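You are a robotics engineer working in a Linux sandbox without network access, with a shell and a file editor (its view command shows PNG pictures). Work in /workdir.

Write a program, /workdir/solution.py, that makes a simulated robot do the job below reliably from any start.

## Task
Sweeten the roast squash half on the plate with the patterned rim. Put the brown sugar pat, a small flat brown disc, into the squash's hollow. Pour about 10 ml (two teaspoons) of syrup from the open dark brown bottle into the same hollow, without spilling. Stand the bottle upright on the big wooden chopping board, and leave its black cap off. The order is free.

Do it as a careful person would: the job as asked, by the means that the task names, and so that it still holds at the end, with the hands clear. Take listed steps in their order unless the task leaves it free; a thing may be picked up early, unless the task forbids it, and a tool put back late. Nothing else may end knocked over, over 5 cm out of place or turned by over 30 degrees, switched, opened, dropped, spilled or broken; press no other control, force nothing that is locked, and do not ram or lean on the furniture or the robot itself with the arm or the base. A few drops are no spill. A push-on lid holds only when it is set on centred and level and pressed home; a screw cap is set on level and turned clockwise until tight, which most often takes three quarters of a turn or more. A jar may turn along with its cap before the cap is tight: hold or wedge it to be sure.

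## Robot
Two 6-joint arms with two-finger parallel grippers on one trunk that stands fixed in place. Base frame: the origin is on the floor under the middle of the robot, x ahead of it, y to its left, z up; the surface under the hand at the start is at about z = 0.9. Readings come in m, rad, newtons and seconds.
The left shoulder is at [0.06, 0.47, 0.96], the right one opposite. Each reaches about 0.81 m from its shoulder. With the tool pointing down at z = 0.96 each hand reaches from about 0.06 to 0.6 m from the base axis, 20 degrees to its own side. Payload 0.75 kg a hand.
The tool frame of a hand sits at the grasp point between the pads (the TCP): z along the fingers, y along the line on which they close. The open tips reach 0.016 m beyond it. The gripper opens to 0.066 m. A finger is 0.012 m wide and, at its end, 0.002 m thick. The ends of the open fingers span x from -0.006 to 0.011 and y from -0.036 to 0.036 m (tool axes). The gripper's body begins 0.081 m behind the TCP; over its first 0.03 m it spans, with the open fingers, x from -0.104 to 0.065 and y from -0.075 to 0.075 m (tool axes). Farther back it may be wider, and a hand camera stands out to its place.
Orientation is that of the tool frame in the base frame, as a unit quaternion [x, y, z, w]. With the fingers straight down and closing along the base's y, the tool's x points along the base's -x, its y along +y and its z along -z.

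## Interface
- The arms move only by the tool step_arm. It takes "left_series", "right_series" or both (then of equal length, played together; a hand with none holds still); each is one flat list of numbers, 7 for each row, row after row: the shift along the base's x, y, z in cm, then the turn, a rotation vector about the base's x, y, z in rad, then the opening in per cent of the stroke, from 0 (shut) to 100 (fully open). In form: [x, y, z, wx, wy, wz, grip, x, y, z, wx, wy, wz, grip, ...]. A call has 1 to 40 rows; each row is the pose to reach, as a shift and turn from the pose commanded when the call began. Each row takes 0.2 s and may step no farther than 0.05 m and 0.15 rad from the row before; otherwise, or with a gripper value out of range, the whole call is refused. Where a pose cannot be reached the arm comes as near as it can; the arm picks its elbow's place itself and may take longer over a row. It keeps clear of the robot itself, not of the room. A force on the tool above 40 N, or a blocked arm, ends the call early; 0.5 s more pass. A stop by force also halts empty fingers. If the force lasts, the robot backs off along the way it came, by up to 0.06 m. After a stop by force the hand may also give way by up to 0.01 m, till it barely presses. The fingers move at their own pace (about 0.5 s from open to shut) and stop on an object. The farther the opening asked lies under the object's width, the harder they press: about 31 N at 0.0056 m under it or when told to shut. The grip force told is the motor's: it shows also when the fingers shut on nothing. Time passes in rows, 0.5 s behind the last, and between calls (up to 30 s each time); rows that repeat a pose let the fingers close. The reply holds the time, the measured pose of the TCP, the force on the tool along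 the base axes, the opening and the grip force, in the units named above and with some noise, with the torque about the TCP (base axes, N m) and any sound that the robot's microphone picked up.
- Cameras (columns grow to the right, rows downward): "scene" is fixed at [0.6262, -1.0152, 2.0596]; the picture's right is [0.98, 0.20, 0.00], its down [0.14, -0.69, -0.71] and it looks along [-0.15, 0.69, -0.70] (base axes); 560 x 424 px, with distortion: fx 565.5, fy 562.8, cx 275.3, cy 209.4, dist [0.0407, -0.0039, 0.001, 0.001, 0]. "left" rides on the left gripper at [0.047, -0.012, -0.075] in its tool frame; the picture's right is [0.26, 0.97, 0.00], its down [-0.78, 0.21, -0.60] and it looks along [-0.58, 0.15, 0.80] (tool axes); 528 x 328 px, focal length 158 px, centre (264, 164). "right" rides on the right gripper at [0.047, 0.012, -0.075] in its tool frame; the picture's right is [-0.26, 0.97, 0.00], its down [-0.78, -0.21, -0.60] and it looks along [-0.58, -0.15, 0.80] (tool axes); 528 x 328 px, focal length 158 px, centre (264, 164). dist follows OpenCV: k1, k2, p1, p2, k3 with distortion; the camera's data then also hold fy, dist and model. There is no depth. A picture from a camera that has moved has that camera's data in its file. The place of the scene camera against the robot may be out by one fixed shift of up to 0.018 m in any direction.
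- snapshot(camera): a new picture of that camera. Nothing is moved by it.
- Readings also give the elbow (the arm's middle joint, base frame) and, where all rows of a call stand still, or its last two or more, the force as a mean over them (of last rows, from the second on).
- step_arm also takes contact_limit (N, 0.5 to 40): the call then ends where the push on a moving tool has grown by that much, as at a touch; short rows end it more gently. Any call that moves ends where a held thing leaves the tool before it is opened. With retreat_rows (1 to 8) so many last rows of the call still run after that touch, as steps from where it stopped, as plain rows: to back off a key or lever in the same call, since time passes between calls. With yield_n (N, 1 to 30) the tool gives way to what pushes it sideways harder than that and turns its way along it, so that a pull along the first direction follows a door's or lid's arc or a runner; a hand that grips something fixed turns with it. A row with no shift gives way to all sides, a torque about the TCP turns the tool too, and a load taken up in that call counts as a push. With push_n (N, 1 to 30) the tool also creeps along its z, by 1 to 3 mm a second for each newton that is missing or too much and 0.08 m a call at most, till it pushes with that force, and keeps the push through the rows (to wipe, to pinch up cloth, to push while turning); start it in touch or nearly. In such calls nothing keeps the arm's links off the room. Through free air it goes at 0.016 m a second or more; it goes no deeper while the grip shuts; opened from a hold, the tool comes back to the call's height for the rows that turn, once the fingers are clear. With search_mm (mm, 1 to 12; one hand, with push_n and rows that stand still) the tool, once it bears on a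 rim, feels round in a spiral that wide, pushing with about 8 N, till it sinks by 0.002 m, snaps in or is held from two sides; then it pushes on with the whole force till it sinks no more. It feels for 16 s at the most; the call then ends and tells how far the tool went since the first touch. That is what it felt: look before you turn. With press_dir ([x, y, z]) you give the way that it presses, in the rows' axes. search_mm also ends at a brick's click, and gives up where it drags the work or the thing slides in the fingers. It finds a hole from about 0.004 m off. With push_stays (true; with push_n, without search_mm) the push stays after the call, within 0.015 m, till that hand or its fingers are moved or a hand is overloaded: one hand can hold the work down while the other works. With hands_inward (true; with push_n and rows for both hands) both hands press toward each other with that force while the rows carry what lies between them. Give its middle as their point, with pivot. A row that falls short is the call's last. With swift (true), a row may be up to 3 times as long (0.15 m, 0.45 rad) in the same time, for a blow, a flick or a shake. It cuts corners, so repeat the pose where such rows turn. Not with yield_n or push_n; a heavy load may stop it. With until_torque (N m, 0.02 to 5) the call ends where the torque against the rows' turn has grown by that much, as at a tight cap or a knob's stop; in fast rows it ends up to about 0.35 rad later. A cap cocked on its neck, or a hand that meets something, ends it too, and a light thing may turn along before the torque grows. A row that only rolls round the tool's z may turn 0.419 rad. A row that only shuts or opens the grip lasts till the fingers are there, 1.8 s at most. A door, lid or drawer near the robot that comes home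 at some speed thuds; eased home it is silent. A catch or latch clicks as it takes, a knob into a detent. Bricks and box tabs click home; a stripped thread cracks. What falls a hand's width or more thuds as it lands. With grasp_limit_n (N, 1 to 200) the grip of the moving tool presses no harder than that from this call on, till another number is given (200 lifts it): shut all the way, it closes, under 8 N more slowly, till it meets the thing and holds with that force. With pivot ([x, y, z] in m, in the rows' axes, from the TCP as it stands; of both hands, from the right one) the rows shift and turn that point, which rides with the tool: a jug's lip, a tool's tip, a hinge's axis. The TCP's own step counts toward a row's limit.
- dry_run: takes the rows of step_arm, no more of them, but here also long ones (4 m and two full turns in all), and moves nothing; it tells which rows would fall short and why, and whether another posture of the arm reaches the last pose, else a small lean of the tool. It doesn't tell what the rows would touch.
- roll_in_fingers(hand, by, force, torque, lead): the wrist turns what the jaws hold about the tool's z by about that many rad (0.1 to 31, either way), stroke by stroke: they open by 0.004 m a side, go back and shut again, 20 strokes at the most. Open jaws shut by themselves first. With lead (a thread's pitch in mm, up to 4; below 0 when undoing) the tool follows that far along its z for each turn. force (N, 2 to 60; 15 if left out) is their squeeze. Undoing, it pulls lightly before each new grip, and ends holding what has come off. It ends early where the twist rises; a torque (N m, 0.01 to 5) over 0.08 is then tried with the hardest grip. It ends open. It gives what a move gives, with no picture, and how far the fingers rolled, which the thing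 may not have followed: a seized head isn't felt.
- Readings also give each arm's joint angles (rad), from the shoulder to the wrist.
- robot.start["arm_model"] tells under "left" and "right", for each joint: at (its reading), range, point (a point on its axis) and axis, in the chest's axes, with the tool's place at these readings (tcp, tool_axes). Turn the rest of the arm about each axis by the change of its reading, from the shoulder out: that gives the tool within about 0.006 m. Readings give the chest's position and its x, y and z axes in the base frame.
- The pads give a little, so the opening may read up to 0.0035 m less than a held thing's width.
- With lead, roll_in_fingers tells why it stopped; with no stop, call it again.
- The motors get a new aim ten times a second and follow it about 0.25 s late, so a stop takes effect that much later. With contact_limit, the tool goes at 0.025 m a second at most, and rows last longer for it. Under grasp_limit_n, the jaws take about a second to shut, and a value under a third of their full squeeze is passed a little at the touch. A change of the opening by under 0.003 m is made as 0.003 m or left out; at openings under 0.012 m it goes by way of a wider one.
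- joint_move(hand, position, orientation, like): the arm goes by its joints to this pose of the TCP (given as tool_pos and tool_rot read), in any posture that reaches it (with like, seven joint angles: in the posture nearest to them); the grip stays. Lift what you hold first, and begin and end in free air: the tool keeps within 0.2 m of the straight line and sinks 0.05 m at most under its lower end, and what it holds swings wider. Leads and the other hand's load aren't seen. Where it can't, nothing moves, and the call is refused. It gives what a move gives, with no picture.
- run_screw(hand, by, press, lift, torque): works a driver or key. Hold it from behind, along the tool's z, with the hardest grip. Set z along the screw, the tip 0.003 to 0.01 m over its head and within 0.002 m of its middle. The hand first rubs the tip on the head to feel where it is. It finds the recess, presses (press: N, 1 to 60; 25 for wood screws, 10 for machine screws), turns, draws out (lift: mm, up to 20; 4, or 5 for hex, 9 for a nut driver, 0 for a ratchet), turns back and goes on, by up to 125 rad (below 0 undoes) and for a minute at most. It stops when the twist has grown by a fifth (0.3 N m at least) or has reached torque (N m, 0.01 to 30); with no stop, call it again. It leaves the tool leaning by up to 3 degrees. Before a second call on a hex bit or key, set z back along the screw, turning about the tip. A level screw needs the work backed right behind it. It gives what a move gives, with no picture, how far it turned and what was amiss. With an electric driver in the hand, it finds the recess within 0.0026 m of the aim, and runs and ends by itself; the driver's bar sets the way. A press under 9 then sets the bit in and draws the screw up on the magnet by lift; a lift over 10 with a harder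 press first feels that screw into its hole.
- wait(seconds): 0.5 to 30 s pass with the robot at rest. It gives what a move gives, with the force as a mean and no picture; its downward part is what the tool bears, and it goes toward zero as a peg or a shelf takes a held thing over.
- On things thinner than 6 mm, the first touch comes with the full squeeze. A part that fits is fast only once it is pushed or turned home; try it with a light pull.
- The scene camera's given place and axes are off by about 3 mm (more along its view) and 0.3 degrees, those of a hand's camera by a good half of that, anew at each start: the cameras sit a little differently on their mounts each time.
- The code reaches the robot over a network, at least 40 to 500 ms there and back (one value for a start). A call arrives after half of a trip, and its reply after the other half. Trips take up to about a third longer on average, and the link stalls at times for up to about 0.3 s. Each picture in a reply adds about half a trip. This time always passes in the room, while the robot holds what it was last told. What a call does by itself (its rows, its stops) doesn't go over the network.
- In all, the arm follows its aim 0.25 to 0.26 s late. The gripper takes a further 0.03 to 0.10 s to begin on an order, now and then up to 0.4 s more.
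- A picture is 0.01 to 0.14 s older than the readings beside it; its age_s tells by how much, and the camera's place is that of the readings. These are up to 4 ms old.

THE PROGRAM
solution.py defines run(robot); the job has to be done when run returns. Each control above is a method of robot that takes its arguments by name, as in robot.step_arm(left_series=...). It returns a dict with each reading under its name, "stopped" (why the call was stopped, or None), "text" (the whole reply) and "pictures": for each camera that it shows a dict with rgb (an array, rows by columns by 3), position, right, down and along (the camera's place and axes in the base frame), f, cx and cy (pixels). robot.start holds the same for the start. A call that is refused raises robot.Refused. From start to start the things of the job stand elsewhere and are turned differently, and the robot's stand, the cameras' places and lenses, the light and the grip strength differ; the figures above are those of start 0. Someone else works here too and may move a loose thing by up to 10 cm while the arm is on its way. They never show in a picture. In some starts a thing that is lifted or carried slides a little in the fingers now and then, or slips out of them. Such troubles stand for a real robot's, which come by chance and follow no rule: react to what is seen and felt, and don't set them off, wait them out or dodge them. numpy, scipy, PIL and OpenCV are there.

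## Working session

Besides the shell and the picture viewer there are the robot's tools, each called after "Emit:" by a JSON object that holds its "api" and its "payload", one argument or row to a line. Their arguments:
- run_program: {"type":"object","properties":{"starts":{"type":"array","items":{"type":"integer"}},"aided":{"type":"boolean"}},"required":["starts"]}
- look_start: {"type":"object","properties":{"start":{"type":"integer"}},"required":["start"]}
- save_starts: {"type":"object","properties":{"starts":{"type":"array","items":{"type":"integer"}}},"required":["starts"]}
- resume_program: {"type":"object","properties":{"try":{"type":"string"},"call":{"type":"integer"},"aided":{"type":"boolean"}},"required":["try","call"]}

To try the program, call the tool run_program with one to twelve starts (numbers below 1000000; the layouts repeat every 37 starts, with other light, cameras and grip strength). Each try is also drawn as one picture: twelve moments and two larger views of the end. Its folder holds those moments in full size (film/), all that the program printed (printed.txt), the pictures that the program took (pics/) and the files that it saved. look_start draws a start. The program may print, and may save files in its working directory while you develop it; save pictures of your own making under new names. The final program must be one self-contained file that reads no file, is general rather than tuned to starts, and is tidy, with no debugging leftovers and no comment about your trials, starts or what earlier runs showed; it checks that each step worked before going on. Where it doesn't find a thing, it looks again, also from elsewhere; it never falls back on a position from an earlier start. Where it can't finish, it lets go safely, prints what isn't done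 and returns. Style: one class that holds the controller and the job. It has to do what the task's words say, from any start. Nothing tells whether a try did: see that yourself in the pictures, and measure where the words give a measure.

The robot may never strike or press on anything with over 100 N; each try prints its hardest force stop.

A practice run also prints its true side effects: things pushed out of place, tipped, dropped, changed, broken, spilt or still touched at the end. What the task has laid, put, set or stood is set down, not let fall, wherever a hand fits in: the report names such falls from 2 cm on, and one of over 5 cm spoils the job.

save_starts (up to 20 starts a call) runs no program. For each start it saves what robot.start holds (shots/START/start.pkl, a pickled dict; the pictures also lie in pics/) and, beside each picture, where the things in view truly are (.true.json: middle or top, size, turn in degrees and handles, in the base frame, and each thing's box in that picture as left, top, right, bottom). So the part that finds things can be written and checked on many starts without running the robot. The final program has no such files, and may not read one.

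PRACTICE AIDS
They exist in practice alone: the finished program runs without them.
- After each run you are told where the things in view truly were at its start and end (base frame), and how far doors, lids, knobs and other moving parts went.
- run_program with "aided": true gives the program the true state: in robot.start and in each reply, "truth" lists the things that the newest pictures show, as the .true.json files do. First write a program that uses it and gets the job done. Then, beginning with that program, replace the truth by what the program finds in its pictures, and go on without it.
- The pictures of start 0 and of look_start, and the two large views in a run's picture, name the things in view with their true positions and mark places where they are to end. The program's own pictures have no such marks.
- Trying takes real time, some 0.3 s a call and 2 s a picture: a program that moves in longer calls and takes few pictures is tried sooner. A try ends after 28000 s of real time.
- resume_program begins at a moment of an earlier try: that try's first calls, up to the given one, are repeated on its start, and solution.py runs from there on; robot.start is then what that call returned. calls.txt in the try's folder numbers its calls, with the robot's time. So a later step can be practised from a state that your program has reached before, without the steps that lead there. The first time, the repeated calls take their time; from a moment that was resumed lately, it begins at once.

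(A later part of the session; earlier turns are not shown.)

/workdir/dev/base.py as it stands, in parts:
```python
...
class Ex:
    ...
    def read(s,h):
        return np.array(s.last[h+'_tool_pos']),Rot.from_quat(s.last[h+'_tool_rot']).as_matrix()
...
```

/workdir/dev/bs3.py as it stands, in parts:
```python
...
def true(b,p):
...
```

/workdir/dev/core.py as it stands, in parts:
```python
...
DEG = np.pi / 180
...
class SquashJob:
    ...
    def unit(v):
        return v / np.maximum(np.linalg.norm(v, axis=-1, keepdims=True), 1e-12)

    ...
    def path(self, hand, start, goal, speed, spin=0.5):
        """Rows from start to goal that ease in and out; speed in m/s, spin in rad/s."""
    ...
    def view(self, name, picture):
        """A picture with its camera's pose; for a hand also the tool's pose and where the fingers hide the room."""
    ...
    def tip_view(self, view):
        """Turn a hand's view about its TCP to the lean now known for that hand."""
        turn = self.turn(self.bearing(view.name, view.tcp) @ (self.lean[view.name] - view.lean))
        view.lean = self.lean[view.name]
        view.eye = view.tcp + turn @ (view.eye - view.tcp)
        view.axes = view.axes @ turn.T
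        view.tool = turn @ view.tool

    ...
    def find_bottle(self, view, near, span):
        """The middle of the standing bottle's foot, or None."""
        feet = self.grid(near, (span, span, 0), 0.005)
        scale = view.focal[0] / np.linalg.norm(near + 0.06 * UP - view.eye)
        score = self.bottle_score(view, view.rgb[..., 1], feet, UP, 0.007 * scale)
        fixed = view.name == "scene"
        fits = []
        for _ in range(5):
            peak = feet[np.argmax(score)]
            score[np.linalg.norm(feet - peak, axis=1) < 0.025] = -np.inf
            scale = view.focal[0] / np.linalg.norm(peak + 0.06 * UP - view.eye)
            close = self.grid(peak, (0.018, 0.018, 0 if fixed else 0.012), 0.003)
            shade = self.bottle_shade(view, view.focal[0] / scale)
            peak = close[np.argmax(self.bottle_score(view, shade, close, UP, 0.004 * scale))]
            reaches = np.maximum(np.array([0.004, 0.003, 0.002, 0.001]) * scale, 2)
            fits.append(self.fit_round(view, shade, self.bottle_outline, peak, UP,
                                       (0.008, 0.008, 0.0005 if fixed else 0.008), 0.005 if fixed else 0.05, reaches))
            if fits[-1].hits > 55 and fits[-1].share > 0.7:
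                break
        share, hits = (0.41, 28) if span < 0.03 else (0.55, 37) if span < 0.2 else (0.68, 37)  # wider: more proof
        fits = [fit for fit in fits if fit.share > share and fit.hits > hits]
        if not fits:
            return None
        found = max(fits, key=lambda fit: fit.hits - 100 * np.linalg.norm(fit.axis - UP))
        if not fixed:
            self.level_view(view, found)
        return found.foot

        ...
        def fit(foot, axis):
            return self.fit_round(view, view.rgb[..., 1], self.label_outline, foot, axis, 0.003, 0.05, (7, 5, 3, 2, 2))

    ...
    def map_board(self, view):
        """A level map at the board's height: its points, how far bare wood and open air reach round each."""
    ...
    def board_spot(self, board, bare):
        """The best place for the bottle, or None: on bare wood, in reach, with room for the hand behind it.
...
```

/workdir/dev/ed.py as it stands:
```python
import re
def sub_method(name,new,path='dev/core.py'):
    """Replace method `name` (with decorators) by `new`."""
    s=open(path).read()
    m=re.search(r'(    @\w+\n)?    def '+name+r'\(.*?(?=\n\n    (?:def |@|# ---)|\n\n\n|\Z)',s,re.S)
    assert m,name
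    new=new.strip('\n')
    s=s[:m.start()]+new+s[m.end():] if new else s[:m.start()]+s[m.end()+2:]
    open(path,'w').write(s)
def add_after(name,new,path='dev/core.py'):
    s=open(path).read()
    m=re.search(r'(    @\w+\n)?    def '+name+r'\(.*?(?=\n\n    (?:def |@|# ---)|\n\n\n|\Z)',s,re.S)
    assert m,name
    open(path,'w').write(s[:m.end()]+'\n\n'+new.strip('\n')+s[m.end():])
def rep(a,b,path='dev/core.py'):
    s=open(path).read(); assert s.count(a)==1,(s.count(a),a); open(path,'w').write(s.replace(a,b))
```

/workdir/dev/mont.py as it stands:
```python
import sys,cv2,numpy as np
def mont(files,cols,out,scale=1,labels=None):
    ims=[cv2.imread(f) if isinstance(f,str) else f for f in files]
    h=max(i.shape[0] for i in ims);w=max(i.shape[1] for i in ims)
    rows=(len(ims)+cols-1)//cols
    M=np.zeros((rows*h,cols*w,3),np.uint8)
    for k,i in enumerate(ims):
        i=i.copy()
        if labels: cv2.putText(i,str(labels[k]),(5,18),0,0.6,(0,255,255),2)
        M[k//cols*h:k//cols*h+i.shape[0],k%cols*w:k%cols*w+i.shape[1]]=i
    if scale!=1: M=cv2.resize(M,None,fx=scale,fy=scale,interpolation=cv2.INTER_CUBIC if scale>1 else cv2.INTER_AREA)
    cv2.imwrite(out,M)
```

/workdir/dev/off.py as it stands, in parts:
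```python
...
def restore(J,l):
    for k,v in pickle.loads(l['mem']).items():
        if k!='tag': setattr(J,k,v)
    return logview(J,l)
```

View /workdir/dev/m0.png

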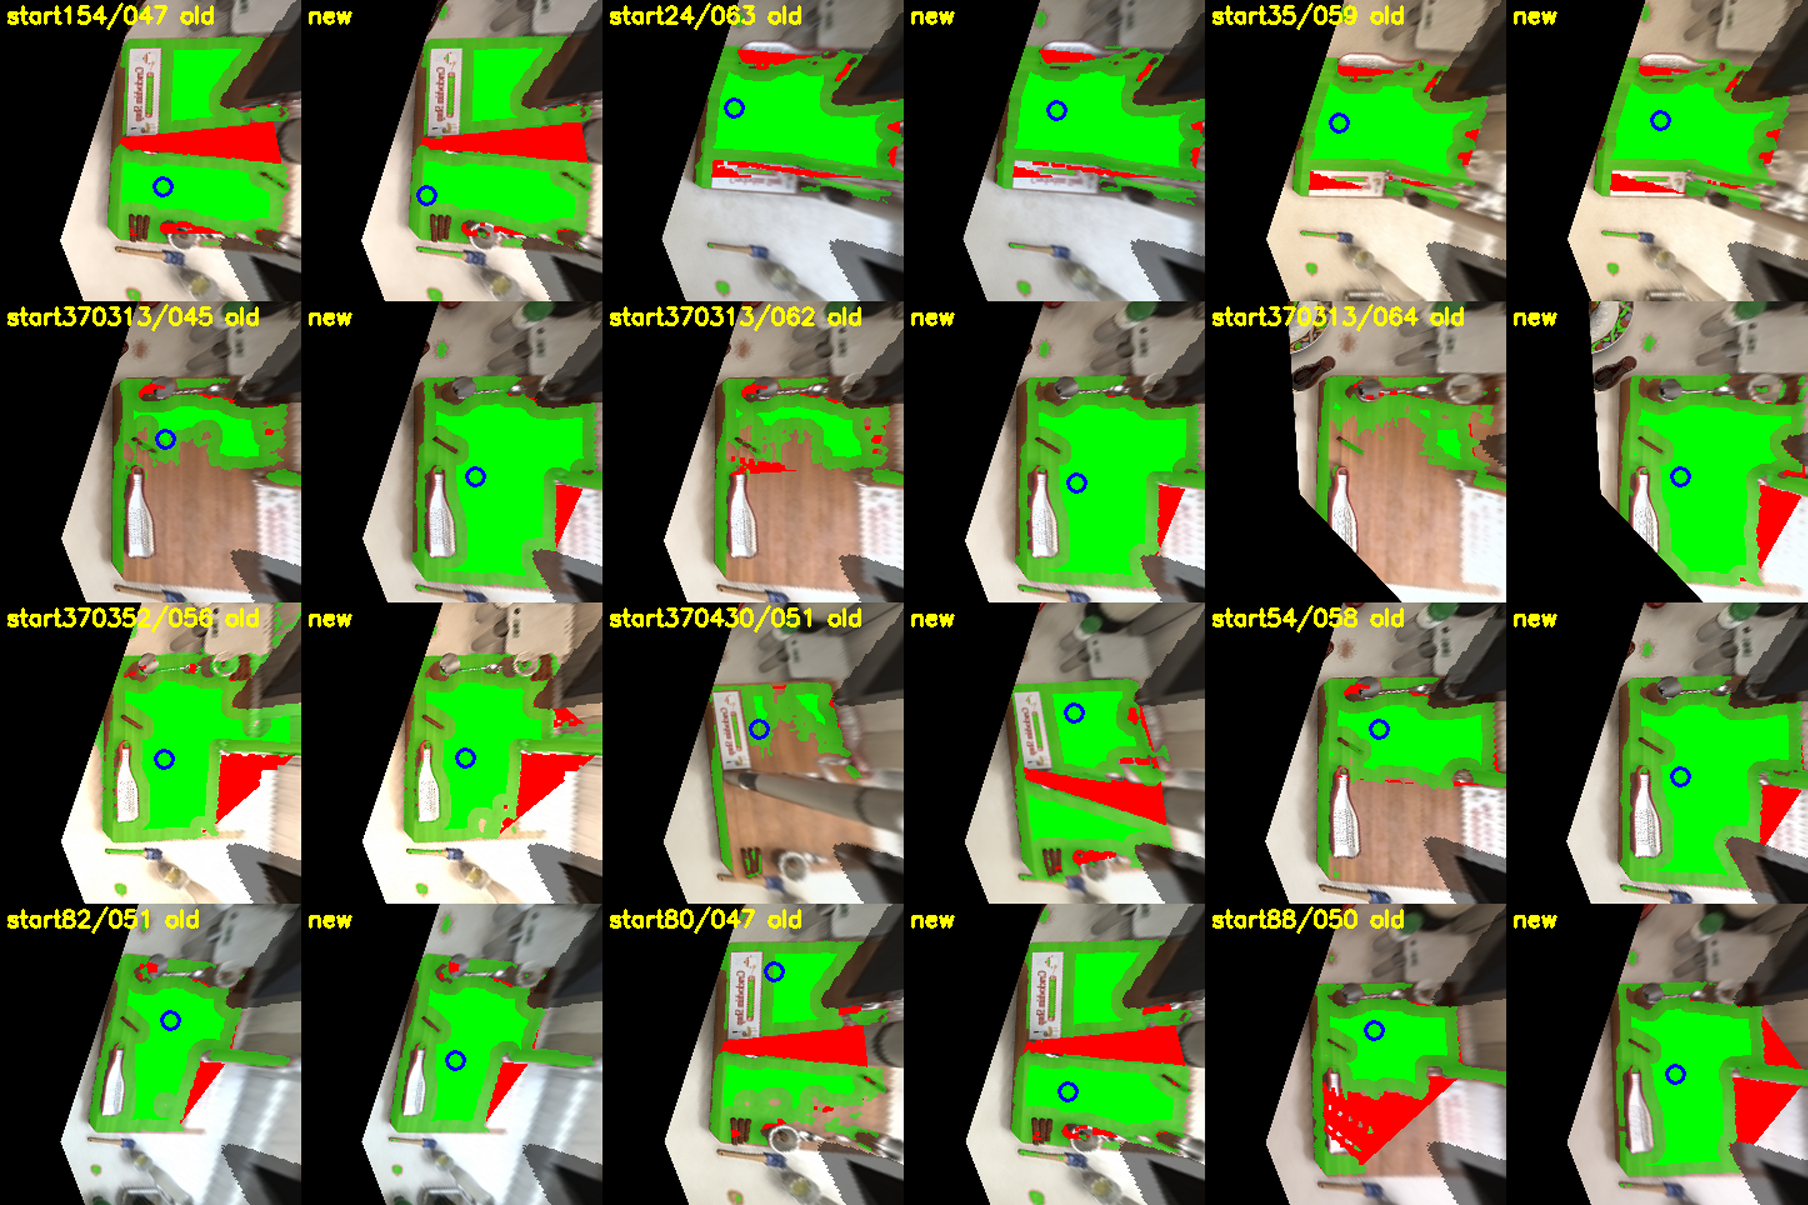

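```bash
cd /workdir; cat dev/bs3.py; echo; echo ------; cat dev/bs2.py | head -50
```

```text
from off import *
C=pickle.load(open('dev/maps.pkl','rb')); J=SquashJob.__new__(SquashJob)
def spot(board,bare,f):
    points=board.points
    reach=np.linalg.norm((points-SHOULDER['left'])[...,:2],axis=-1)
    out=(points-SHOULDER['left'])[...,:2]/reach[...,None]
    cells=(points-points[0,0])[...,:2]/MAP_STEP
    room=np.min([J.sample(board.open,cells-back*out/MAP_STEP) for back in np.arange(0,0.25,0.03)],0)
    fit=(bare>0.04)&(room>0.1)&(reach<0.73)
    best=np.unravel_index(np.argmax(f(bare,room,reach)+fit),fit.shape)
    return (points[best],bare[best],room[best],reach[best]) if fit[best] else None
def true(b,p):
    a=np.radians(b['yaw']); R=np.array([[np.cos(a),np.sin(a)],[-np.sin(a),np.cos(a)]]); c=np.array(b['centre'][:2])
    q=R@(p[:2]-c); o=R@J.outward('left',p)[:2]; n=np.array([-o[1],o[0]])
    def clear(c,r):
        d=np.array(c)-q; back=-d@o; lat=abs(d@n)
        bs=np.linspace(-0.03,0.3,60); w=np.interp(bs,(-0.03,0.0,0.05,0.3),(0.03,0.04,0.075,0.075))
        return np.min(np.hypot(np.maximum(lat-w,0),back-bs))-r
    tall=min(clear((0.013,0.197),0.028),clear((0.013,0.137),0.026),clear((-0.042,0.166),0.01))
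    def box(c,h): return np.linalg.norm(np.maximum(np.abs(q-c)-h,0))
    low=min(box((-0.143,0.175),(0.13,0.043)),box((-0.092,-0.198),(0.134,0.04)),box((0.258,0.174),(0.039,0.027)),box((0.258,0.081),(0.037,0.037)),box((0.096,-0.171),(0.025,0.035)),box((0.255,-0.044),(0.015,0.07)),box((0.251,-0.159),(0.03,0.03)))
    edge=min(0.305-abs(q[0]),0.228-abs(q[1]))
    return q,tall,low-0.028,edge-0.028
F=lambda b,r,d:np.minimum(b,0.11)+np.interp(r,(0.1,0.13,0.145),(0,0.025,0.11))-np.interp(d,(0.5,0.62,0.65,0.685,0.73),(0.04,0,0.002,0.018,0.1))
V={'H':F,'far':lambda b,r,d:F(b,r,d+0.045)-(d>0.685)}
for name,b,m,sb in C:
    
    line=f"{name} {b['yaw']:4.0f}"
    for k,f in V.items():
        s=spot(m,np.minimum(m.bare,sb+0.02),f) or spot(m,m.bare,f)
        q,t,l,e=true(b,s[0]); line+=f" | {k} q{np.round(q*1000).astype(int)} tall{t*1000:4.0f} low{l*1000:4.0f} edge{e*1000:4.0f} r{s[3]:.3f}"
    s=spot(m,np.minimum(m.bare,sb+0.02),V['H']) or spot(m,m.bare,V['H']); q,t,l,e=true(b,s[0])
    if abs(b["yaw"]+90)>20 or min(t,l,e)<0.04: print(line)

------
from off import *
import glob
# cache maps of all logged surveys
C=[]
for d in sorted(glob.glob('runs/05[2-9]_start*'),key=lambda d:int(d.split('start')[1])%37):
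    L=pickle.load(open(d+'/log.pkl','rb')); T={}
    for l in L:
        for t in l['truth'] or []: T.setdefault(t['name'],t)
    sv=[l for l in L if l['tag'].endswith('survey_board')]; cb=[l for l in L if l['tag'].endswith('check_bottle')]; sc=[l for l in L if l['tag'].endswith('put_bottle_away')]
    if not(sv and cb and sc): continue
    J=SquashJob.__new__(SquashJob); v=restore(J,sv[-1]); restore(J,cb[0]); J.tip_view(v)
    b=J.map_board(v); s=J.map_board(restore(J,sc[0]))
    C.append((d[5:],T['butcher block board'],b,s.bare))
pickle.dump(C,open('dev/maps.pkl','wb')); print(len(C))
ims=[]
for d in ['056_start77','055_start80','056_start85','052_start42']:
    L=loadlog(d); im=np.ascontiguousarray([l for l in L if l['tag'].endswith('survey_board')][-1]['pic']['rgb'][::-1,::-1,::-1]); ims.append(im)
mont(ims,2,'dev/m0.png',scale=1.5)
```

```bash
cd /workdir; cat > dev/bs4.py <<'E'
from off import *
import glob, core_v11
src=open('dev/bs3.py').read(); J=SquashJob.__new__(SquashJob); exec(src[src.index('def true'):src.index('F=lambda')])
C=[]
for d in sorted(glob.glob('runs/05[2-9]_start*')+glob.glob('runs/060_*'),key=lambda d:int(d.split('start')[1])%37):
    if not os.path.exists(d+'/log.pkl'): continue
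    L=pickle.load(open(d+'/log.pkl','rb')); T={}
    for l in L:
        for t in l['truth'] or []: T.setdefault(t['name'],t)
    sv=[l for l in L if l['tag'].endswith('survey_board')]; cb=[l for l in L if l['tag'].endswith('check_bottle')]; sc=[l for l in L if l['tag'].endswith('put_bottle_away')]
    if not(sv and cb and sc): continue
    line=f"{d[5:]:14s} {T['butcher block board']['yaw']:4.0f}"; worst=9; ps=[]
    for K in (core_v11.SquashJob,SquashJob):
        J=K.__new__(K); v=restore(J,sv[-1]); restore(J,cb[0]); J.tip_view(v)
        b=J.map_board(v); s=J.map_board(restore(J,sc[0]))
        p=J.board_spot(b,np.minimum(b.bare,s.bare+0.02))
        if p is None: p=J.board_spot(b,b.bare); line+='*'
        q,t,l,e=true(T['butcher block board'],p); worst=min(worst,t,l,e); ps.append(p)
        line+=f" | q{np.round(q*1000).astype(int)} tall{t*1000:4.0f} low{l*1000:4.0f} edge{e*1000:4.0f}"
    C.append((min(t,l,e),line))
    if worst<0.04 or np.linalg.norm(ps[0]-ps[1])>0.03: print(line,flush=True)
print(len(C),'least clearance',min(C)[0])
E
timeout 570 python3 dev/bs4.py
```

```text
054_start77      85 | q[-203   73] tall  39 low  31 edge  74 | q[-199   73] tall  36 low  31 edge  78
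059_start151     85 | q[-199   73] tall  36 low  31 edge  78 | q[-191   70] tall  29 low  34 edge  86
057_start77      85 | q[-199   73] tall  36 low  31 edge  78 | q[-199   73] tall  36 low  31 edge  78
055_start77      85 | q[-199   73] tall  36 low  31 edge  78 | q[-199   73] tall  36 low  31 edge  78
058_start114     85 | q[-199   77] tall  38 low  27 edge  78 | q[-199   73] tall  36 low  31 edge  78
056_start77      85 | q[-199   77] tall  38 low  27 edge  78 | q[-199   73] tall  36 low  31 edge  78
057_start79      91 | q[-216   55] tall  43 low  49 edge  61 | q[-212   51] tall  40 low  53 edge  65
054_start79      91 | q[-204   79] tall  40 low  25 edge  73 | q[-204   79] tall  40 low  25 edge  73
052_start42      91 | q[-196   66] tall  32 low  38 edge  81 | q[-192   58] tall  27 low  46 edge  85
060_start116     91 | q[-208   51] tall  37 low  53 edge  69 | q[-200   39] tall  28 low  65 edge  77
059_start117     93 | q[-230   70] tall  46 low  34 edge  47 | q[-222   70] tall  40 low  34 edge  55
057_start80      93 | q[-225   78] tall  46 low  26 edge  52 | q[-225   82] tall  47 low  22 edge  52
058_start117     93 | q[-225   82] tall  47 low  22 edge  52 | q[-221   82] tall  44 low  22 edge  56
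052_start43      93 | q[-225   86] tall  48 low  18 edge  52 | q[-221   86] tall  45 low  18 edge  56
055_start80      93 | q[-229   86] tall  51 low  18 edge  48 | q[-229   86] tall  51 low  18 edge  48
060_start154     93 | q[-233   82] tall  52 low  22 edge  44 | q[-225   82] tall  47 low  22 edge  52
056_start85      87 | q[-197   91] tall  44 low  13 edge  80 | q[-193   87] tall  40 low  17 edge  84
057_start85      87 | q[-193   87] tall  40 low  17 edge  84 | q[-193   87] tall  40 low  17 edge  84
053_start48      87 | q[-193   87] tall  40 low  17 edge  84 | q[-205   90] tall  51 low  14 edge  72
059_start159     87 | q[-197   83] tall  42 low  21 edge  80 | q[-197   83] tall  42 low  21 edge  80
058_start122     87 | q[-197   87] tall  43 low  17 edge  80 | q[-189   87] tall  37 low  17 edge  88
060_start160      4 | q[-134  -36] tall 159 low  94 edge 143 | q[-98 -42] tall 145 low  88 edge 158
057_start88     -90 | q[143 -42] tall 153 low  69 edge 134 | q[ -1 -54] tall 133 low  76 edge 146
053_start54     -90 | q[107 -74] tall 165 low  34 edge 126 | q[-17 -66] tall 144 low  64 edge 134
68 least clearance 0.013605608238376737
```

```bash
cd /workdir; python3 - <<'E'
import sys; sys.path.insert(0,'dev')
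from ed import *
rep('''        """The middle of the standing bottle's foot, or None."""
''','''        """The middle of the standing bottle's foot, or None.

        From high overhead the label is out of sight and a cup looks the same, so such sightings do not count."""
''')
rep('''        fits = [fit for fit in fits if fit.share > share and fit.hits > hits]
''','''        fits = [fit for fit in fits if fit.share > share and fit.hits > hits
                and not (fixed and self.unit(view.eye - fit.foot)[2] > np.sin(66 * DEG))]
''')
E
python3 dev/final.py; cp dev/core.py dev/core_v12.py; python3 dev/t8.py | grep -v fit; python3 -c "print([37*20000+37*k+l for k,l in enumerate([0,2,4,6,8,10,12,14,16,18,20,22])])"
```

```text
1137 lines; longest 120
True {'left': array([ 0.00045846, -0.00148154,  0.00295578]), 'right': array([0., 0., 0.])}
045_left.png [0.264 0.459 1.214] [ 0.98  0.15 -0.14]
046_scene.png [0.32  0.283 2.27 ] [ 0.07 -0.06 -1.  ]
 -> None
048_left.png [0.389 0.344 1.101] [ 0.96 -0.16 -0.24]
 -> None [0. 0. 0.]
062_left.png [0.262 0.458 1.217] [ 0.98  0.16 -0.13]
 -> None [0. 0. 0.]
064_left.png [0.258 0.376 1.219] [ 0.97 -0.23 -0.11]
 -> None [0. 0. 0.]
067_left.png [0.272 0.542 1.218] [ 0.85  0.51 -0.12]
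 -> None [0. 0. 0.]
068_scene.png [0.32  0.283 2.27 ] [ 0.07 -0.06 -1.  ]
 -> None
071_left.png [0.234 0.335 1.223] [ 0.83 -0.38 -0.4 ]
 -> [0.43841827 0.26291284 0.90280837] [-1.1676867   0.71304339  0.        ]
073_left.png [0.236 0.359 1.101] [ 0.9  -0.35 -0.25]
 -> [0.42971111 0.26383642 0.90694064] [-1.52177454  1.22339906  0.        ]
080_left.png [0.275 0.337 0.978] [ 0.93 -0.36  0.1 ]
 -> [0.42968537 0.25030179 0.91002151] [-0.36570749  3.19321353  0.        ]
084_left.png [0.313 0.306 0.96 ] [ 0.91 -0.37  0.19]
 -> [0.41627984 0.25645703 0.90969669] [-0.51732844  2.1294947   0.        ]
087_left.png [0.322 0.298 0.961] [ 0.91 -0.38  0.17]
 -> [0.41653533 0.25691941 0.90925372] [-0.45912544  2.26001413  0.        ]
[740000, 740039, 740078, 740117, 740156, 740195, 740234, 740273, 740312, 740351, 740390, 740429]
```

Emit:
{"api": "run_program", "payload": {
  "starts": [740000,740039,740078,740117,740156,740195,740234,740273,740312,740351,740390,740429]
}}

```text
start 740000: the program ran to its end; ended at 226 s after 161 calls; force stops 0; side effects: none; picture: runs/069_start740000/film.png
truly, at the start (base frame, m): brown sugar pat middle [0.281, -0.401, 0.905], turned -172.0 degrees; squash top [0.41, -0.1, 0.919], turned -90.0 degrees; maple syrup bottle middle [0.435, 0.129, 0.975], turned -25.0 degrees; roast squash half middle [0.406, -0.107, 0.927], turned -90.0 degrees; butcher block board middle [0.774, 0.433, 0.919], turned -90.0 degrees; patterned plate middle [0.41, -0.1, 0.913], turned -90.0 degrees; syrup bottle cap middle [0.45, 0.25, 0.909], turned -90.0 degrees; steel vanilla cup middle [0.615, 0.182, 0.953], turned -90.0 degrees
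truly, at the end (base frame, m): squash top [0.41, -0.1, 0.919], turned -90.0 degrees; maple syrup bottle middle [0.709, 0.476, 1.013], turned 24.0 degrees; roast squash half middle [0.406, -0.107, 0.927], turned -90.0 degrees; butcher block board middle [0.774, 0.433, 0.919], turned -90.0 degrees; spice grater middle [0.577, 0.525, 0.947], turned -93.0 degrees; syrup bottle cap middle [0.45, 0.25, 0.909], turned -90.0 degrees; cinnamon stick middle [0.603, 0.337, 0.942], turned -148.0 degrees; patterned plate middle [0.41, -0.1, 0.913], turned -90.0 degrees
truly, parts that move: top baking cabinet drawer slides from 0 (shut) to 475 (open) mm: 0 at the start, 0 to 0 on the way, 0 at the end; second baking cabinet drawer slides from 0 (shut) to 475 (open) mm: 0 at the start, 0 to 0 on the way, 0 at the end; dial turns from 0 (shut) to 355 (open) degrees: 0 at the start, 0 to 0 on the way, 0 at the end; kitchen scale tare button slides from 0 (shut) to 2 (open) mm: -0 at the start, -0 to -0 on the way, -0 at the end; mill crank turns from 0 (shut) to 360 (open) degrees: 0 at the start, 0 to 0 on the way, 0 at the end; pepper mill plunger slides from 0 (shut) to 16 (open) mm: -0 at the start, -0 to -0 on the way, -0 at the end; mill hatch turns from 0 (shut) to 40 (open) degrees: 0 at the start, 0 to 0 on the way, 0 at the end

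start 740039: the program ran to its end; ended at 216 s after 167 calls; force stops 0; side effects: none; picture: runs/069_start740039/film.png
truly, at the start (base frame, m): brown sugar pat middle [0.28, -0.336, 0.905], turned 69.0 degrees; squash top [0.41, -0.05, 0.919], turned -90.0 degrees; maple syrup bottle middle [0.484, 0.22, 0.975], turned -1.0 degrees; roast squash half middle [0.406, -0.057, 0.927], turned -90.0 degrees; butcher block board middle [0.774, 0.483, 0.919], turned -90.0 degrees; patterned plate middle [0.41, -0.05, 0.913], turned -90.0 degrees; syrup bottle cap middle [0.45, 0.3, 0.909], turned -90.0 degrees; steel vanilla cup middle [0.615, 0.232, 0.953], turned -90.0 degrees; mug middle [0.66, -0.11, 0.947], turned 110.0 degrees
truly, at the end (base frame, m): squash top [0.407, -0.052, 0.919], turned -90.0 degrees; maple syrup bottle middle [0.711, 0.512, 1.013], turned 32.0 degrees; roast squash half middle [0.403, -0.06, 0.927], turned -90.0 degrees; butcher block board middle [0.774, 0.483, 0.919], turned -90.0 degrees; syrup bottle cap middle [0.45, 0.3, 0.909], turned -90.0 degrees; spice grater middle [0.576, 0.575, 0.947], turned -93.0 degrees; cinnamon stick middle [0.603, 0.387, 0.942], turned -148.0 degrees; steel vanilla cup middle [0.615, 0.232, 0.953], turned -90.0 degrees; patterned plate middle [0.41, -0.05, 0.913], turned -90.0 degrees
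truly, parts that move: top baking cabinet drawer slides from 0 (shut) to 475 (open) mm: 0 at the start, 0 to 0 on the way, 0 at the end; second baking cabinet drawer slides from 0 (shut) to 475 (open) mm: 0 at the start, 0 to 0 on the way, 0 at the end; dial turns from 0 (shut) to 355 (open) degrees: 0 at the start, 0 to 0 on the way, 0 at the end; kitchen scale tare button slides from 0 (shut) to 2 (open) mm: -0 at the start, -0 to -0 on the way, -0 at the end; mill crank turns from 0 (shut) to 360 (open) degrees: 0 at the start, 0 to 0 on the way, 0 at the end; pepper mill plunger slides from 0 (shut) to 16 (open) mm: -0 at the start, -0 to -0 on the way, -0 at the end; mill hatch turns from 0 (shut) to 40 (open) degrees: 0 at the start, 0 to 0 on the way, 0 at the end

start 740078: the program ran to its end; ended at 199 s after 169 calls; force stops 0; side effects: none; picture: runs/069_start740078/film.png
truly, at the start (base frame, m): brown sugar pat middle [0.359, -0.332, 0.905], turned 38.0 degrees; squash top [0.41, -0.15, 0.919], turned -90.0 degrees; maple syrup bottle middle [0.44, 0.113, 0.975], turned -136.0 degrees; roast squash half middle [0.406, -0.157, 0.927], turned -90.0 degrees; butcher block board middle [0.774, 0.383, 0.919], turned -90.0 degrees; patterned plate middle [0.41, -0.15, 0.913], turned -90.0 degrees; syrup bottle cap middle [0.45, 0.2, 0.909], turned -90.0 degrees; steel vanilla cup middle [0.615, 0.132, 0.953], turned -90.0 degrees; cinnamon stick middle [0.603, 0.287, 0.942], turned -148.0 degrees
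truly, at the end (base frame, m): squash top [0.408, -0.15, 0.919], turned -91.0 degrees; maple syrup bottle middle [0.719, 0.428, 1.013], turned -96.0 degrees; roast squash half middle [0.404, -0.157, 0.927], turned -91.0 degrees; butcher block board middle [0.774, 0.383, 0.919], turned -90.0 degrees; spice grater middle [0.577, 0.475, 0.947], turned -93.0 degrees; patterned plate middle [0.41, -0.15, 0.913], turned -90.0 degrees; cinnamon stick middle [0.603, 0.287, 0.942], turned -148.0 degrees; syrup bottle cap middle [0.45, 0.2, 0.909], turned -90.0 degrees; top baking cabinet drawer middle [0.477, -0.52, 0.779], slid to 0.0 (shut 0.0, open 0.475)
truly, parts that move: top baking cabinet drawer slides from 0 (shut) to 475 (open) mm: 0 at the start, 0 to 0 on the way, 0 at the end; second baking cabinet drawer slides from 0 (shut) to 475 (open) mm: 0 at the start, 0 to 0 on the way, 0 at the end; dial turns from 0 (shut) to 355 (open) degrees: 0 at the start, 0 to 0 on the way, 0 at the end; kitchen scale tare button slides from 0 (shut) to 2 (open) mm: -0 at the start, -0 to -0 on the way, -0 at the end; mill crank turns from 0 (shut) to 360 (open) degrees: 0 at the start, 0 to 0 on the way, 0 at the end; pepper mill plunger slides from 0 (shut) to 16 (open) mm: -0 at the start, -0 to -0 on the way, -0 at the end

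start 740117: the program ran to its end; ended at 190 s after 150 calls; force stops 0; side effects: none; picture: runs/069_start740117/film.png
truly, at the start (base frame, m): brown sugar pat middle [0.357, -0.395, 0.905], turned 6.0 degrees; squash top [0.41, -0.1, 0.919], turned -90.0 degrees; maple syrup bottle middle [0.473, 0.173, 0.975], turned -138.0 degrees; roast squash half middle [0.406, -0.107, 0.927], turned -90.0 degrees; butcher block board middle [0.77, 0.447, 0.919], turned 93.0 degrees; patterned plate middle [0.41, -0.1, 0.913], turned -90.0 degrees; syrup bottle cap middle [0.45, 0.25, 0.909], turned -90.0 degrees; sign card middle [0.601, 0.297, 0.938], turned 92.0 degrees; pepper mill plunger middle [0.572, 0.451, 1.13], slid to -0.0 (shut 0.0, open 0.016); pepper mill barrel middle [0.572, 0.451, 1.064], turned 93.0 degrees; mug middle [0.66, -0.16, 0.947], turned 110.0 degrees
truly, at the end (base frame, m): squash top [0.408, -0.101, 0.919], turned -88.0 degrees; maple syrup bottle middle [0.7, 0.225, 1.013], turned -119.0 degrees; roast squash half middle [0.405, -0.108, 0.927], turned -88.0 degrees; butcher block board middle [0.77, 0.447, 0.919], turned 93.0 degrees; pepper mill plunger middle [0.572, 0.451, 1.13], slid to -0.0 (shut 0.0, open 0.016); pepper mill barrel middle [0.572, 0.451, 1.064], turned 93.0 degrees; mill crank middle [0.618, 0.423, 1.061], turned to 0.0 degrees (shut 0.0, open 360.0); steel pepper mill middle [0.572, 0.451, 0.982], turned 93.0 degrees; mill hatch middle [0.639, 0.431, 1.016], turned to 0.0 degrees (shut 0.0, open 40.0); chrome crank mill middle [0.632, 0.455, 0.995], turned 15.0 degrees; syrup bottle cap middle [0.45, 0.25, 0.909], turned -90.0 degrees; sign card middle [0.601, 0.297, 0.938], turned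 92.0 degrees; patterned plate middle [0.41, -0.1, 0.913], turned -90.0 degrees
truly, parts that move: pepper mill plunger slides from 0 (shut) to 16 (open) mm: -0 at the start, -0 to -0 on the way, -0 at the end; mill crank turns from 0 (shut) to 360 (open) degrees: 0 at the start, 0 to 0 on the way, 0 at the end; mill hatch turns from 0 (shut) to 40 (open) degrees: 0 at the start, 0 to 0 on the way, 0 at the end; top baking cabinet drawer slides from 0 (shut) to 475 (open) mm: 0 at the start, 0 to 0 on the way, 0 at the end; dial turns from 0 (shut) to 355 (open) degrees: 0 at the start, 0 to 0 on the way, 0 at the end

start 740156: the program ran to its end; ended at 252 s after 172 calls; force stops 0; side effects: none; picture: runs/069_start740156/film.png
truly, at the start (base frame, m): brown sugar pat middle [0.256, -0.288, 0.905], turned -93.0 degrees; squash top [0.41, -0.05, 0.919], turned -90.0 degrees; maple syrup bottle middle [0.348, 0.204, 0.975], turned -71.0 degrees; roast squash half middle [0.406, -0.057, 0.927], turned -90.0 degrees; butcher block board middle [0.774, 0.483, 0.919], turned -90.0 degrees; syrup bottle cap middle [0.45, 0.3, 0.909], turned -90.0 degrees; patterned plate middle [0.41, -0.05, 0.913], turned -90.0 degrees; steel vanilla cup middle [0.615, 0.232, 0.953], turned -90.0 degrees; cinnamon stick middle [0.603, 0.387, 0.942], turned -148.0 degrees; top baking cabinet drawer middle [0.477, -0.42, 0.779], slid to 0.0 (shut 0.0, open 0.475)
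truly, at the end (base frame, m): squash top [0.408, -0.051, 0.919], turned -90.0 degrees; maple syrup bottle middle [0.703, 0.5, 1.013], turned -27.0 degrees; roast squash half middle [0.404, -0.058, 0.927], turned -90.0 degrees; butcher block board middle [0.774, 0.483, 0.919], turned -90.0 degrees; syrup bottle cap middle [0.45, 0.3, 0.909], turned -90.0 degrees; spice grater middle [0.576, 0.575, 0.947], turned -93.0 degrees; cinnamon stick middle [0.603, 0.387, 0.942], turned -148.0 degrees; top baking cabinet drawer middle [0.477, -0.42, 0.779], slid to 0.0 (shut 0.0, open 0.475); patterned plate middle [0.41, -0.05, 0.913], turned -90.0 degrees; steel vanilla cup middle [0.615, 0.232, 0.953], turned -90.0 degrees
truly, parts that move: top baking cabinet drawer slides from 0 (shut) to 475 (open) mm: 0 at the start, 0 to 0 on the way, 0 at the end; dial turns from 0 (shut) to 355 (open) degrees: 0 at the start, 0 to 0 on the way, 0 at the end; mill crank turns from 0 (shut) to 360 (open) degrees: 0 at the start, 0 to 0 on the way, 0 at the end; pepper mill plunger slides from 0 (shut) to 16 (open) mm: -0 at the start, -0 to -0 on the way, -0 at the end

start 740195: the program ran to its end; ended at 306 s after 246 calls; force stops 0; side effects: none; picture: runs/069_start740195/film.png
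truly, at the start (base frame, m): brown sugar pat middle [0.497, -0.253, 0.905], turned -150.0 degrees; squash top [0.41, -0.05, 0.919], turned -90.0 degrees; maple syrup bottle middle [0.434, 0.199, 0.975], turned 38.0 degrees; roast squash half middle [0.406, -0.057, 0.927], turned -90.0 degrees; butcher block board middle [0.774, 0.483, 0.919], turned -90.0 degrees; patterned plate middle [0.41, -0.05, 0.913], turned -90.0 degrees; syrup bottle cap middle [0.45, 0.3, 0.909], turned -90.0 degrees; top baking cabinet drawer middle [0.477, -0.42, 0.779], slid to 0.0 (shut 0.0, open 0.475); steel vanilla cup middle [0.615, 0.232, 0.953], turned -90.0 degrees
truly, at the end (base frame, m): squash top [0.41, -0.05, 0.919], turned -90.0 degrees; maple syrup bottle middle [0.707, 0.524, 1.013], turned 74.0 degrees; roast squash half middle [0.406, -0.057, 0.927], turned -90.0 degrees; butcher block board middle [0.774, 0.483, 0.919], turned -90.0 degrees; syrup bottle cap middle [0.45, 0.3, 0.909], turned -90.0 degrees; spice grater middle [0.576, 0.575, 0.947], turned -93.0 degrees; cinnamon stick middle [0.603, 0.387, 0.942], turned -148.0 degrees; steel vanilla cup middle [0.615, 0.232, 0.953], turned -90.0 degrees; patterned plate middle [0.41, -0.05, 0.913], turned -90.0 degrees
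truly, parts that move: top baking cabinet drawer slides from 0 (shut) to 475 (open) mm: 0 at the start, 0 to 0 on the way, 0 at the end; toaster oven door turns from 0 (shut) to 88 (open) degrees: -0 at the start, -0 to -0 on the way, -0 at the end; second baking cabinet drawer slides from 0 (shut) to 475 (open) mm: 0 at the start, 0 to 0 on the way, 0 at the end; dial turns from 0 (shut) to 355 (open) degrees: 0 at the start, 0 to 0 on the way, 0 at the end; kitchen scale tare button slides from 0 (shut) to 2 (open) mm: -0 at the start, -0 to -0 on the way, -0 at the end; mill crank turns from 0 (shut) to 360 (open) degrees: 0 at the start, 0 to 0 on the way, 0 at the end; pepper mill plunger slides from 0 (shut) to 16 (open) mm: -0 at the start, -0 to -0 on the way, -0 at the end; mill hatch turns from 0 (shut) to 40 (open) degrees: 0 at the start, 0 to 0 on the way, 0 at the end

start 740234: the program ran to its end; ended at 203 s after 171 calls; force stops 0; side effects: none; picture: runs/069_start740234/film.png
truly, at the start (base frame, m): brown sugar pat middle [0.284, -0.262, 0.905], turned 104.0 degrees; squash top [0.41, -0.05, 0.919], turned -90.0 degrees; maple syrup bottle middle [0.432, 0.229, 0.975], turned -173.0 degrees; roast squash half middle [0.406, -0.057, 0.927], turned -90.0 degrees; butcher block board middle [0.803, 0.495, 0.919], turned 4.0 degrees; patterned plate middle [0.41, -0.05, 0.913], turned -90.0 degrees; syrup bottle cap middle [0.45, 0.3, 0.909], turned -90.0 degrees; mug middle [0.66, -0.11, 0.947], turned 110.0 degrees
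truly, at the end (base frame, m): squash top [0.409, -0.05, 0.919], turned -89.0 degrees; maple syrup bottle middle [0.674, 0.441, 1.013], turned -144.0 degrees; roast squash half middle [0.405, -0.057, 0.927], turned -89.0 degrees; butcher block board middle [0.803, 0.495, 0.919], turned 4.0 degrees; syrup bottle cap middle [0.45, 0.3, 0.909], turned -90.0 degrees; patterned plate middle [0.41, -0.05, 0.913], turned -90.0 degrees; sign card middle [0.649, 0.661, 0.938], turned 3.0 degrees
truly, parts that move: top baking cabinet drawer slides from 0 (shut) to 475 (open) mm: 0 at the start, 0 to 0 on the way, 0 at the end; dial turns from 0 (shut) to 355 (open) degrees: 0 at the start, 0 to 0 on the way, 0 at the end; kitchen scale tare button slides from 0 (shut) to 2 (open) mm: -0 at the start, -0 to -0 on the way, -0 at the end; mill crank turns from 0 (shut) to 360 (open) degrees: 0 at the start, 0 to 0 on the way, 0 at the end; mill hatch turns from 0 (shut) to 40 (open) degrees: 0 at the start, 0 to 0 on the way, 0 at the end; pepper mill plunger slides from 0 (shut) to 16 (open) mm: -0 at the start, -0 to -0 on the way, -0 at the end

start 740273: the program ran to its end; ended at 275 s after 185 calls; force stops 0; side effects: none; picture: runs/069_start740273/film.png
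truly, at the start (base frame, m): brown sugar pat middle [0.365, -0.333, 0.905], turned -139.0 degrees; squash top [0.41, 0.0, 0.919], turned -90.0 degrees; maple syrup bottle middle [0.399, 0.235, 0.975], turned 159.0 degrees; roast squash half middle [0.406, -0.007, 0.927], turned -90.0 degrees; butcher block board middle [0.774, 0.533, 0.919], turned -90.0 degrees; syrup bottle cap middle [0.45, 0.35, 0.909], turned -90.0 degrees; patterned plate middle [0.41, 0.0, 0.913], turned -90.0 degrees; steel vanilla cup middle [0.615, 0.282, 0.953], turned -90.0 degrees; top baking cabinet drawer middle [0.477, -0.37, 0.779], slid to 0.0 (shut 0.0, open 0.475); cinnamon stick middle [0.603, 0.437, 0.942], turned -148.0 degrees
truly, at the end (base frame, m): squash top [0.41, 0.0, 0.919], turned -90.0 degrees; maple syrup bottle middle [0.717, 0.546, 1.013], turned -160.0 degrees; roast squash half middle [0.406, -0.007, 0.927], turned -90.0 degrees; butcher block board middle [0.774, 0.533, 0.919], turned -90.0 degrees; syrup bottle cap middle [0.45, 0.35, 0.909], turned -90.0 degrees; cinnamon stick middle [0.603, 0.437, 0.942], turned -148.0 degrees; spice grater middle [0.576, 0.625, 0.947], turned -93.0 degrees; steel vanilla cup middle [0.615, 0.282, 0.953], turned -90.0 degrees
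truly, parts that move: top baking cabinet drawer slides from 0 (shut) to 475 (open) mm: 0 at the start, 0 to 0 on the way, 0 at the end; dial turns from 0 (shut) to 355 (open) degrees: 0 at the start, 0 to 0 on the way, 0 at the end; mill crank turns from 0 (shut) to 360 (open) degrees: 0 at the start, 0 to 0 on the way, 0 at the end; pepper mill plunger slides from 0 (shut) to 16 (open) mm: -0 at the start, -0 to -0 on the way, -0 at the end

start 740312: the program ran to its end; ended at 246 s after 152 calls; force stops 0; side effects: none; picture: runs/069_start740312/film.png
truly, at the start (base frame, m): brown sugar pat middle [0.465, -0.287, 0.905], turned 77.0 degrees; squash top [0.41, -0.05, 0.919], turned -90.0 degrees; maple syrup bottle middle [0.372, 0.25, 0.975], turned -89.0 degrees; roast squash half middle [0.406, -0.057, 0.927], turned -90.0 degrees; butcher block board middle [0.774, 0.483, 0.919], turned -90.0 degrees; syrup bottle cap middle [0.45, 0.3, 0.909], turned -90.0 degrees; patterned plate middle [0.41, -0.05, 0.913], turned -90.0 degrees; steel vanilla cup middle [0.615, 0.232, 0.953], turned -90.0 degrees; cinnamon stick middle [0.603, 0.387, 0.942], turned -148.0 degrees; top baking cabinet drawer middle [0.477, -0.42, 0.779], slid to 0.0 (shut 0.0, open 0.475)
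truly, at the end (base frame, m): squash top [0.409, -0.05, 0.919], turned -90.0 degrees; maple syrup bottle middle [0.718, 0.518, 1.013], turned -48.0 degrees; roast squash half middle [0.405, -0.057, 0.927], turned -90.0 degrees; butcher block board middle [0.774, 0.483, 0.919], turned -90.0 degrees; syrup bottle cap middle [0.45, 0.3, 0.909], turned -90.0 degrees; spice grater middle [0.576, 0.575, 0.947], turned -93.0 degrees; cinnamon stick middle [0.603, 0.387, 0.942], turned -148.0 degrees; steel vanilla cup middle [0.615, 0.232, 0.953], turned -90.0 degrees; patterned plate middle [0.41, -0.05, 0.913], turned -90.0 degrees
truly, parts that move: top baking cabinet drawer slides from 0 (shut) to 475 (open) mm: 0 at the start, 0 to 0 on the way, 0 at the end; toaster oven door turns from 0 (shut) to 88 (open) degrees: -0 at the start, -0 to -0 on the way, -0 at the end; dial turns from 0 (shut) to 355 (open) degrees: 0 at the start, 0 to 0 on the way, 0 at the end; mill crank turns from 0 (shut) to 360 (open) degrees: 0 at the start, 0 to 0 on the way, 0 at the end; pepper mill plunger slides from 0 (shut) to 16 (open) mm: -0 at the start, -0 to -0 on the way, -0 at the end; mill hatch turns from 0 (shut) to 40 (open) degrees: 0 at the start, 0 to 0 on the way, 0 at the end

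start 740351: the program ran to its end; ended at 218 s after 154 calls; force stops 0; side effects: none; picture: runs/069_start740351/film.png
truly, at the start (base frame, m): brown sugar pat middle [0.462, -0.439, 0.905], turned 24.0 degrees; squash top [0.41, -0.15, 0.919], turned -90.0 degrees; maple syrup bottle middle [0.388, 0.117, 0.975], turned 53.0 degrees; roast squash half middle [0.406, -0.157, 0.927], turned -90.0 degrees; butcher block board middle [0.774, 0.383, 0.919], turned -90.0 degrees; patterned plate middle [0.41, -0.15, 0.913], turned -90.0 degrees; syrup bottle cap middle [0.45, 0.2, 0.909], turned -90.0 degrees; steel vanilla cup middle [0.615, 0.132, 0.953], turned -90.0 degrees; mug middle [0.66, -0.21, 0.947], turned 110.0 degrees; cinnamon stick middle [0.603, 0.287, 0.942], turned -148.0 degrees
truly, at the end (base frame, m): squash top [0.41, -0.15, 0.919], turned -90.0 degrees; maple syrup bottle middle [0.719, 0.415, 1.013], turned 97.0 degrees; roast squash half middle [0.406, -0.157, 0.927], turned -90.0 degrees; butcher block board middle [0.774, 0.383, 0.919], turned -90.0 degrees; spice grater middle [0.577, 0.475, 0.947], turned -93.0 degrees; patterned plate middle [0.41, -0.15, 0.913], turned -90.0 degrees; cinnamon stick middle [0.603, 0.287, 0.942], turned -148.0 degrees; syrup bottle cap middle [0.45, 0.2, 0.909], turned -90.0 degrees; tongs middle [0.686, -0.321, 0.915], turned 0.0 degrees
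truly, parts that move: top baking cabinet drawer slides from 0 (shut) to 475 (open) mm: 0 at the start, 0 to 0 on the way, 0 at the end; toaster oven door turns from 0 (shut) to 88 (open) degrees: -0 at the start, -0 to -0 on the way, -0 at the end; dial turns from 0 (shut) to 355 (open) degrees: 0 at the start, 0 to 0 on the way, 0 at the end; kitchen scale tare button slides from 0 (shut) to 2 (open) mm: -0 at the start, -0 to -0 on the way, -0 at the end; mill crank turns from 0 (shut) to 360 (open) degrees: 0 at the start, 0 to 0 on the way, 0 at the end; pepper mill plunger slides from 0 (shut) to 16 (open) mm: -0 at the start, -0 to -0 on the way, -0 at the end

start 740390: the program ran to its end; ended at 236 s after 162 calls; force stops 0; side effects: none; picture: runs/069_start740390/film.png
truly, at the start (base frame, m): brown sugar pat middle [0.276, -0.338, 0.905], turned 75.0 degrees; squash top [0.41, -0.05, 0.919], turned -90.0 degrees; maple syrup bottle middle [0.387, 0.174, 0.975], turned -157.0 degrees; roast squash half middle [0.406, -0.057, 0.927], turned -90.0 degrees; butcher block board middle [0.793, 0.488, 0.919], turned -178.0 degrees; patterned plate middle [0.41, -0.05, 0.913], turned -90.0 degrees; syrup bottle cap middle [0.45, 0.3, 0.909], turned -90.0 degrees; cinnamon stick middle [0.538, 0.289, 0.942], turned 176.0 degrees; cinnamon stick middle [0.54, 0.308, 0.942], turned -179.0 degrees; cinnamon stick middle [0.543, 0.327, 0.942], turned -174.0 degrees; whole nutmeg middle [0.538, 0.388, 0.949], turned 170.0 degrees; nutmeg dish middle [0.538, 0.4, 0.949], turned -178.0 degrees; mug middle [0.66, -0.11, 0.947], turned 110.0 degrees; whole nutmeg middle [0.537, 0.412, 0.949], turned -170.0 degrees
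truly, at the end (base frame, m): squash top [0.41, -0.05, 0.919], turned -90.0 degrees; maple syrup bottle middle [0.649, 0.568, 1.013], turned -105.0 degrees; roast squash half middle [0.406, -0.057, 0.927], turned -90.0 degrees; butcher block board middle [0.793, 0.488, 0.919], turned -178.0 degrees; whole nutmeg middle [0.537, 0.412, 0.949], turned -170.0 degrees; tasting spoon middle [0.537, 0.525, 0.945], turned -85.0 degrees; nutmeg dish middle [0.538, 0.4, 0.949], turned -178.0 degrees; whole nutmeg middle [0.538, 0.388, 0.949], turned 170.0 degrees; syrup bottle cap middle [0.45, 0.3, 0.909], turned -90.0 degrees; cinnamon stick middle [0.543, 0.327, 0.942], turned -174.0 degrees; steel vanilla cup middle [0.537, 0.64, 0.953], turned -178.0 degrees; cinnamon stick middle [0.54, 0.308, 0.942], turned -179.0 degrees; cinnamon stick middle [0.538, 0.289, 0.942], turned 176.0 degrees; top baking cabinet drawer middle [0.477, -0.42, 0.779], slid to 0.0 (shut 0.0, open 0.475); patterned plate middle [0.41, -0.05, 0.913], turned -90.0 degrees
truly, parts that move: top baking cabinet drawer slides from 0 (shut) to 475 (open) mm: 0 at the start, 0 to 0 on the way, 0 at the end; second baking cabinet drawer slides from 0 (shut) to 475 (open) mm: 0 at the start, 0 to 0 on the way, 0 at the end; dial turns from 0 (shut) to 355 (open) degrees: 0 at the start, 0 to 0 on the way, 0 at the end; pepper mill plunger slides from 0 (shut) to 16 (open) mm: -0 at the start, -0 to -0 on the way, -0 at the end; mill hatch turns from 0 (shut) to 40 (open) degrees: 0 at the start, 0 to 0 on the way, 0 at the end; mill crank turns from 0 (shut) to 360 (open) degrees: 0 at the start, 0 to 0 on the way, 0 at the end

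start 740429: the program ran to its end; ended at 211 s after 153 calls; force stops 0; side effects: none; picture: runs/069_start740429/film.png
truly, at the start (base frame, m): brown sugar pat middle [0.436, -0.364, 0.905], turned -9.0 degrees; squash top [0.41, -0.05, 0.919], turned -90.0 degrees; maple syrup bottle middle [0.371, 0.241, 0.975], turned 147.0 degrees; roast squash half middle [0.406, -0.057, 0.927], turned -90.0 degrees; butcher block board middle [0.774, 0.483, 0.919], turned -90.0 degrees; patterned plate middle [0.41, -0.05, 0.913], turned -90.0 degrees; syrup bottle cap middle [0.45, 0.3, 0.909], turned -90.0 degrees; steel vanilla cup middle [0.615, 0.232, 0.953], turned -90.0 degrees; cinnamon stick middle [0.603, 0.387, 0.942], turned -148.0 degrees; mug middle [0.66, -0.11, 0.947], turned 110.0 degrees
truly, at the end (base frame, m): squash top [0.409, -0.051, 0.919], turned -91.0 degrees; maple syrup bottle middle [0.71, 0.507, 1.013], turned -171.0 degrees; roast squash half middle [0.406, -0.059, 0.927], turned -91.0 degrees; butcher block board middle [0.774, 0.483, 0.919], turned -90.0 degrees; syrup bottle cap middle [0.45, 0.3, 0.909], turned -90.0 degrees; spice grater middle [0.576, 0.575, 0.947], turned -93.0 degrees; cinnamon stick middle [0.603, 0.387, 0.942], turned -148.0 degrees; top baking cabinet drawer middle [0.477, -0.42, 0.779], slid to 0.0 (shut 0.0, open 0.475); steel vanilla cup middle [0.615, 0.232, 0.953], turned -90.0 degrees; patterned plate middle [0.41, -0.05, 0.913], turned -90.0 degrees
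truly, parts that move: top baking cabinet drawer slides from 0 (shut) to 475 (open) mm: 0 at the start, 0 to 0 on the way, 0 at the end; toaster oven door turns from 0 (shut) to 88 (open) degrees: -0 at the start, -0 to -0 on the way, -0 at the end; dial turns from 0 (shut) to 355 (open) degrees: 0 at the start, 0 to 0 on the way, 0 at the end; kitchen scale tare button slides from 0 (shut) to 2 (open) mm: -0 at the start, -0 to -0 on the way, -0 at the end; mill crank turns from 0 (shut) to 360 (open) degrees: 0 at the start, 0 to 0 on the way, 0 at the end; pepper mill plunger slides from 0 (shut) to 16 (open) mm: -0 at the start, -0 to -0 on the way, -0 at the end
```

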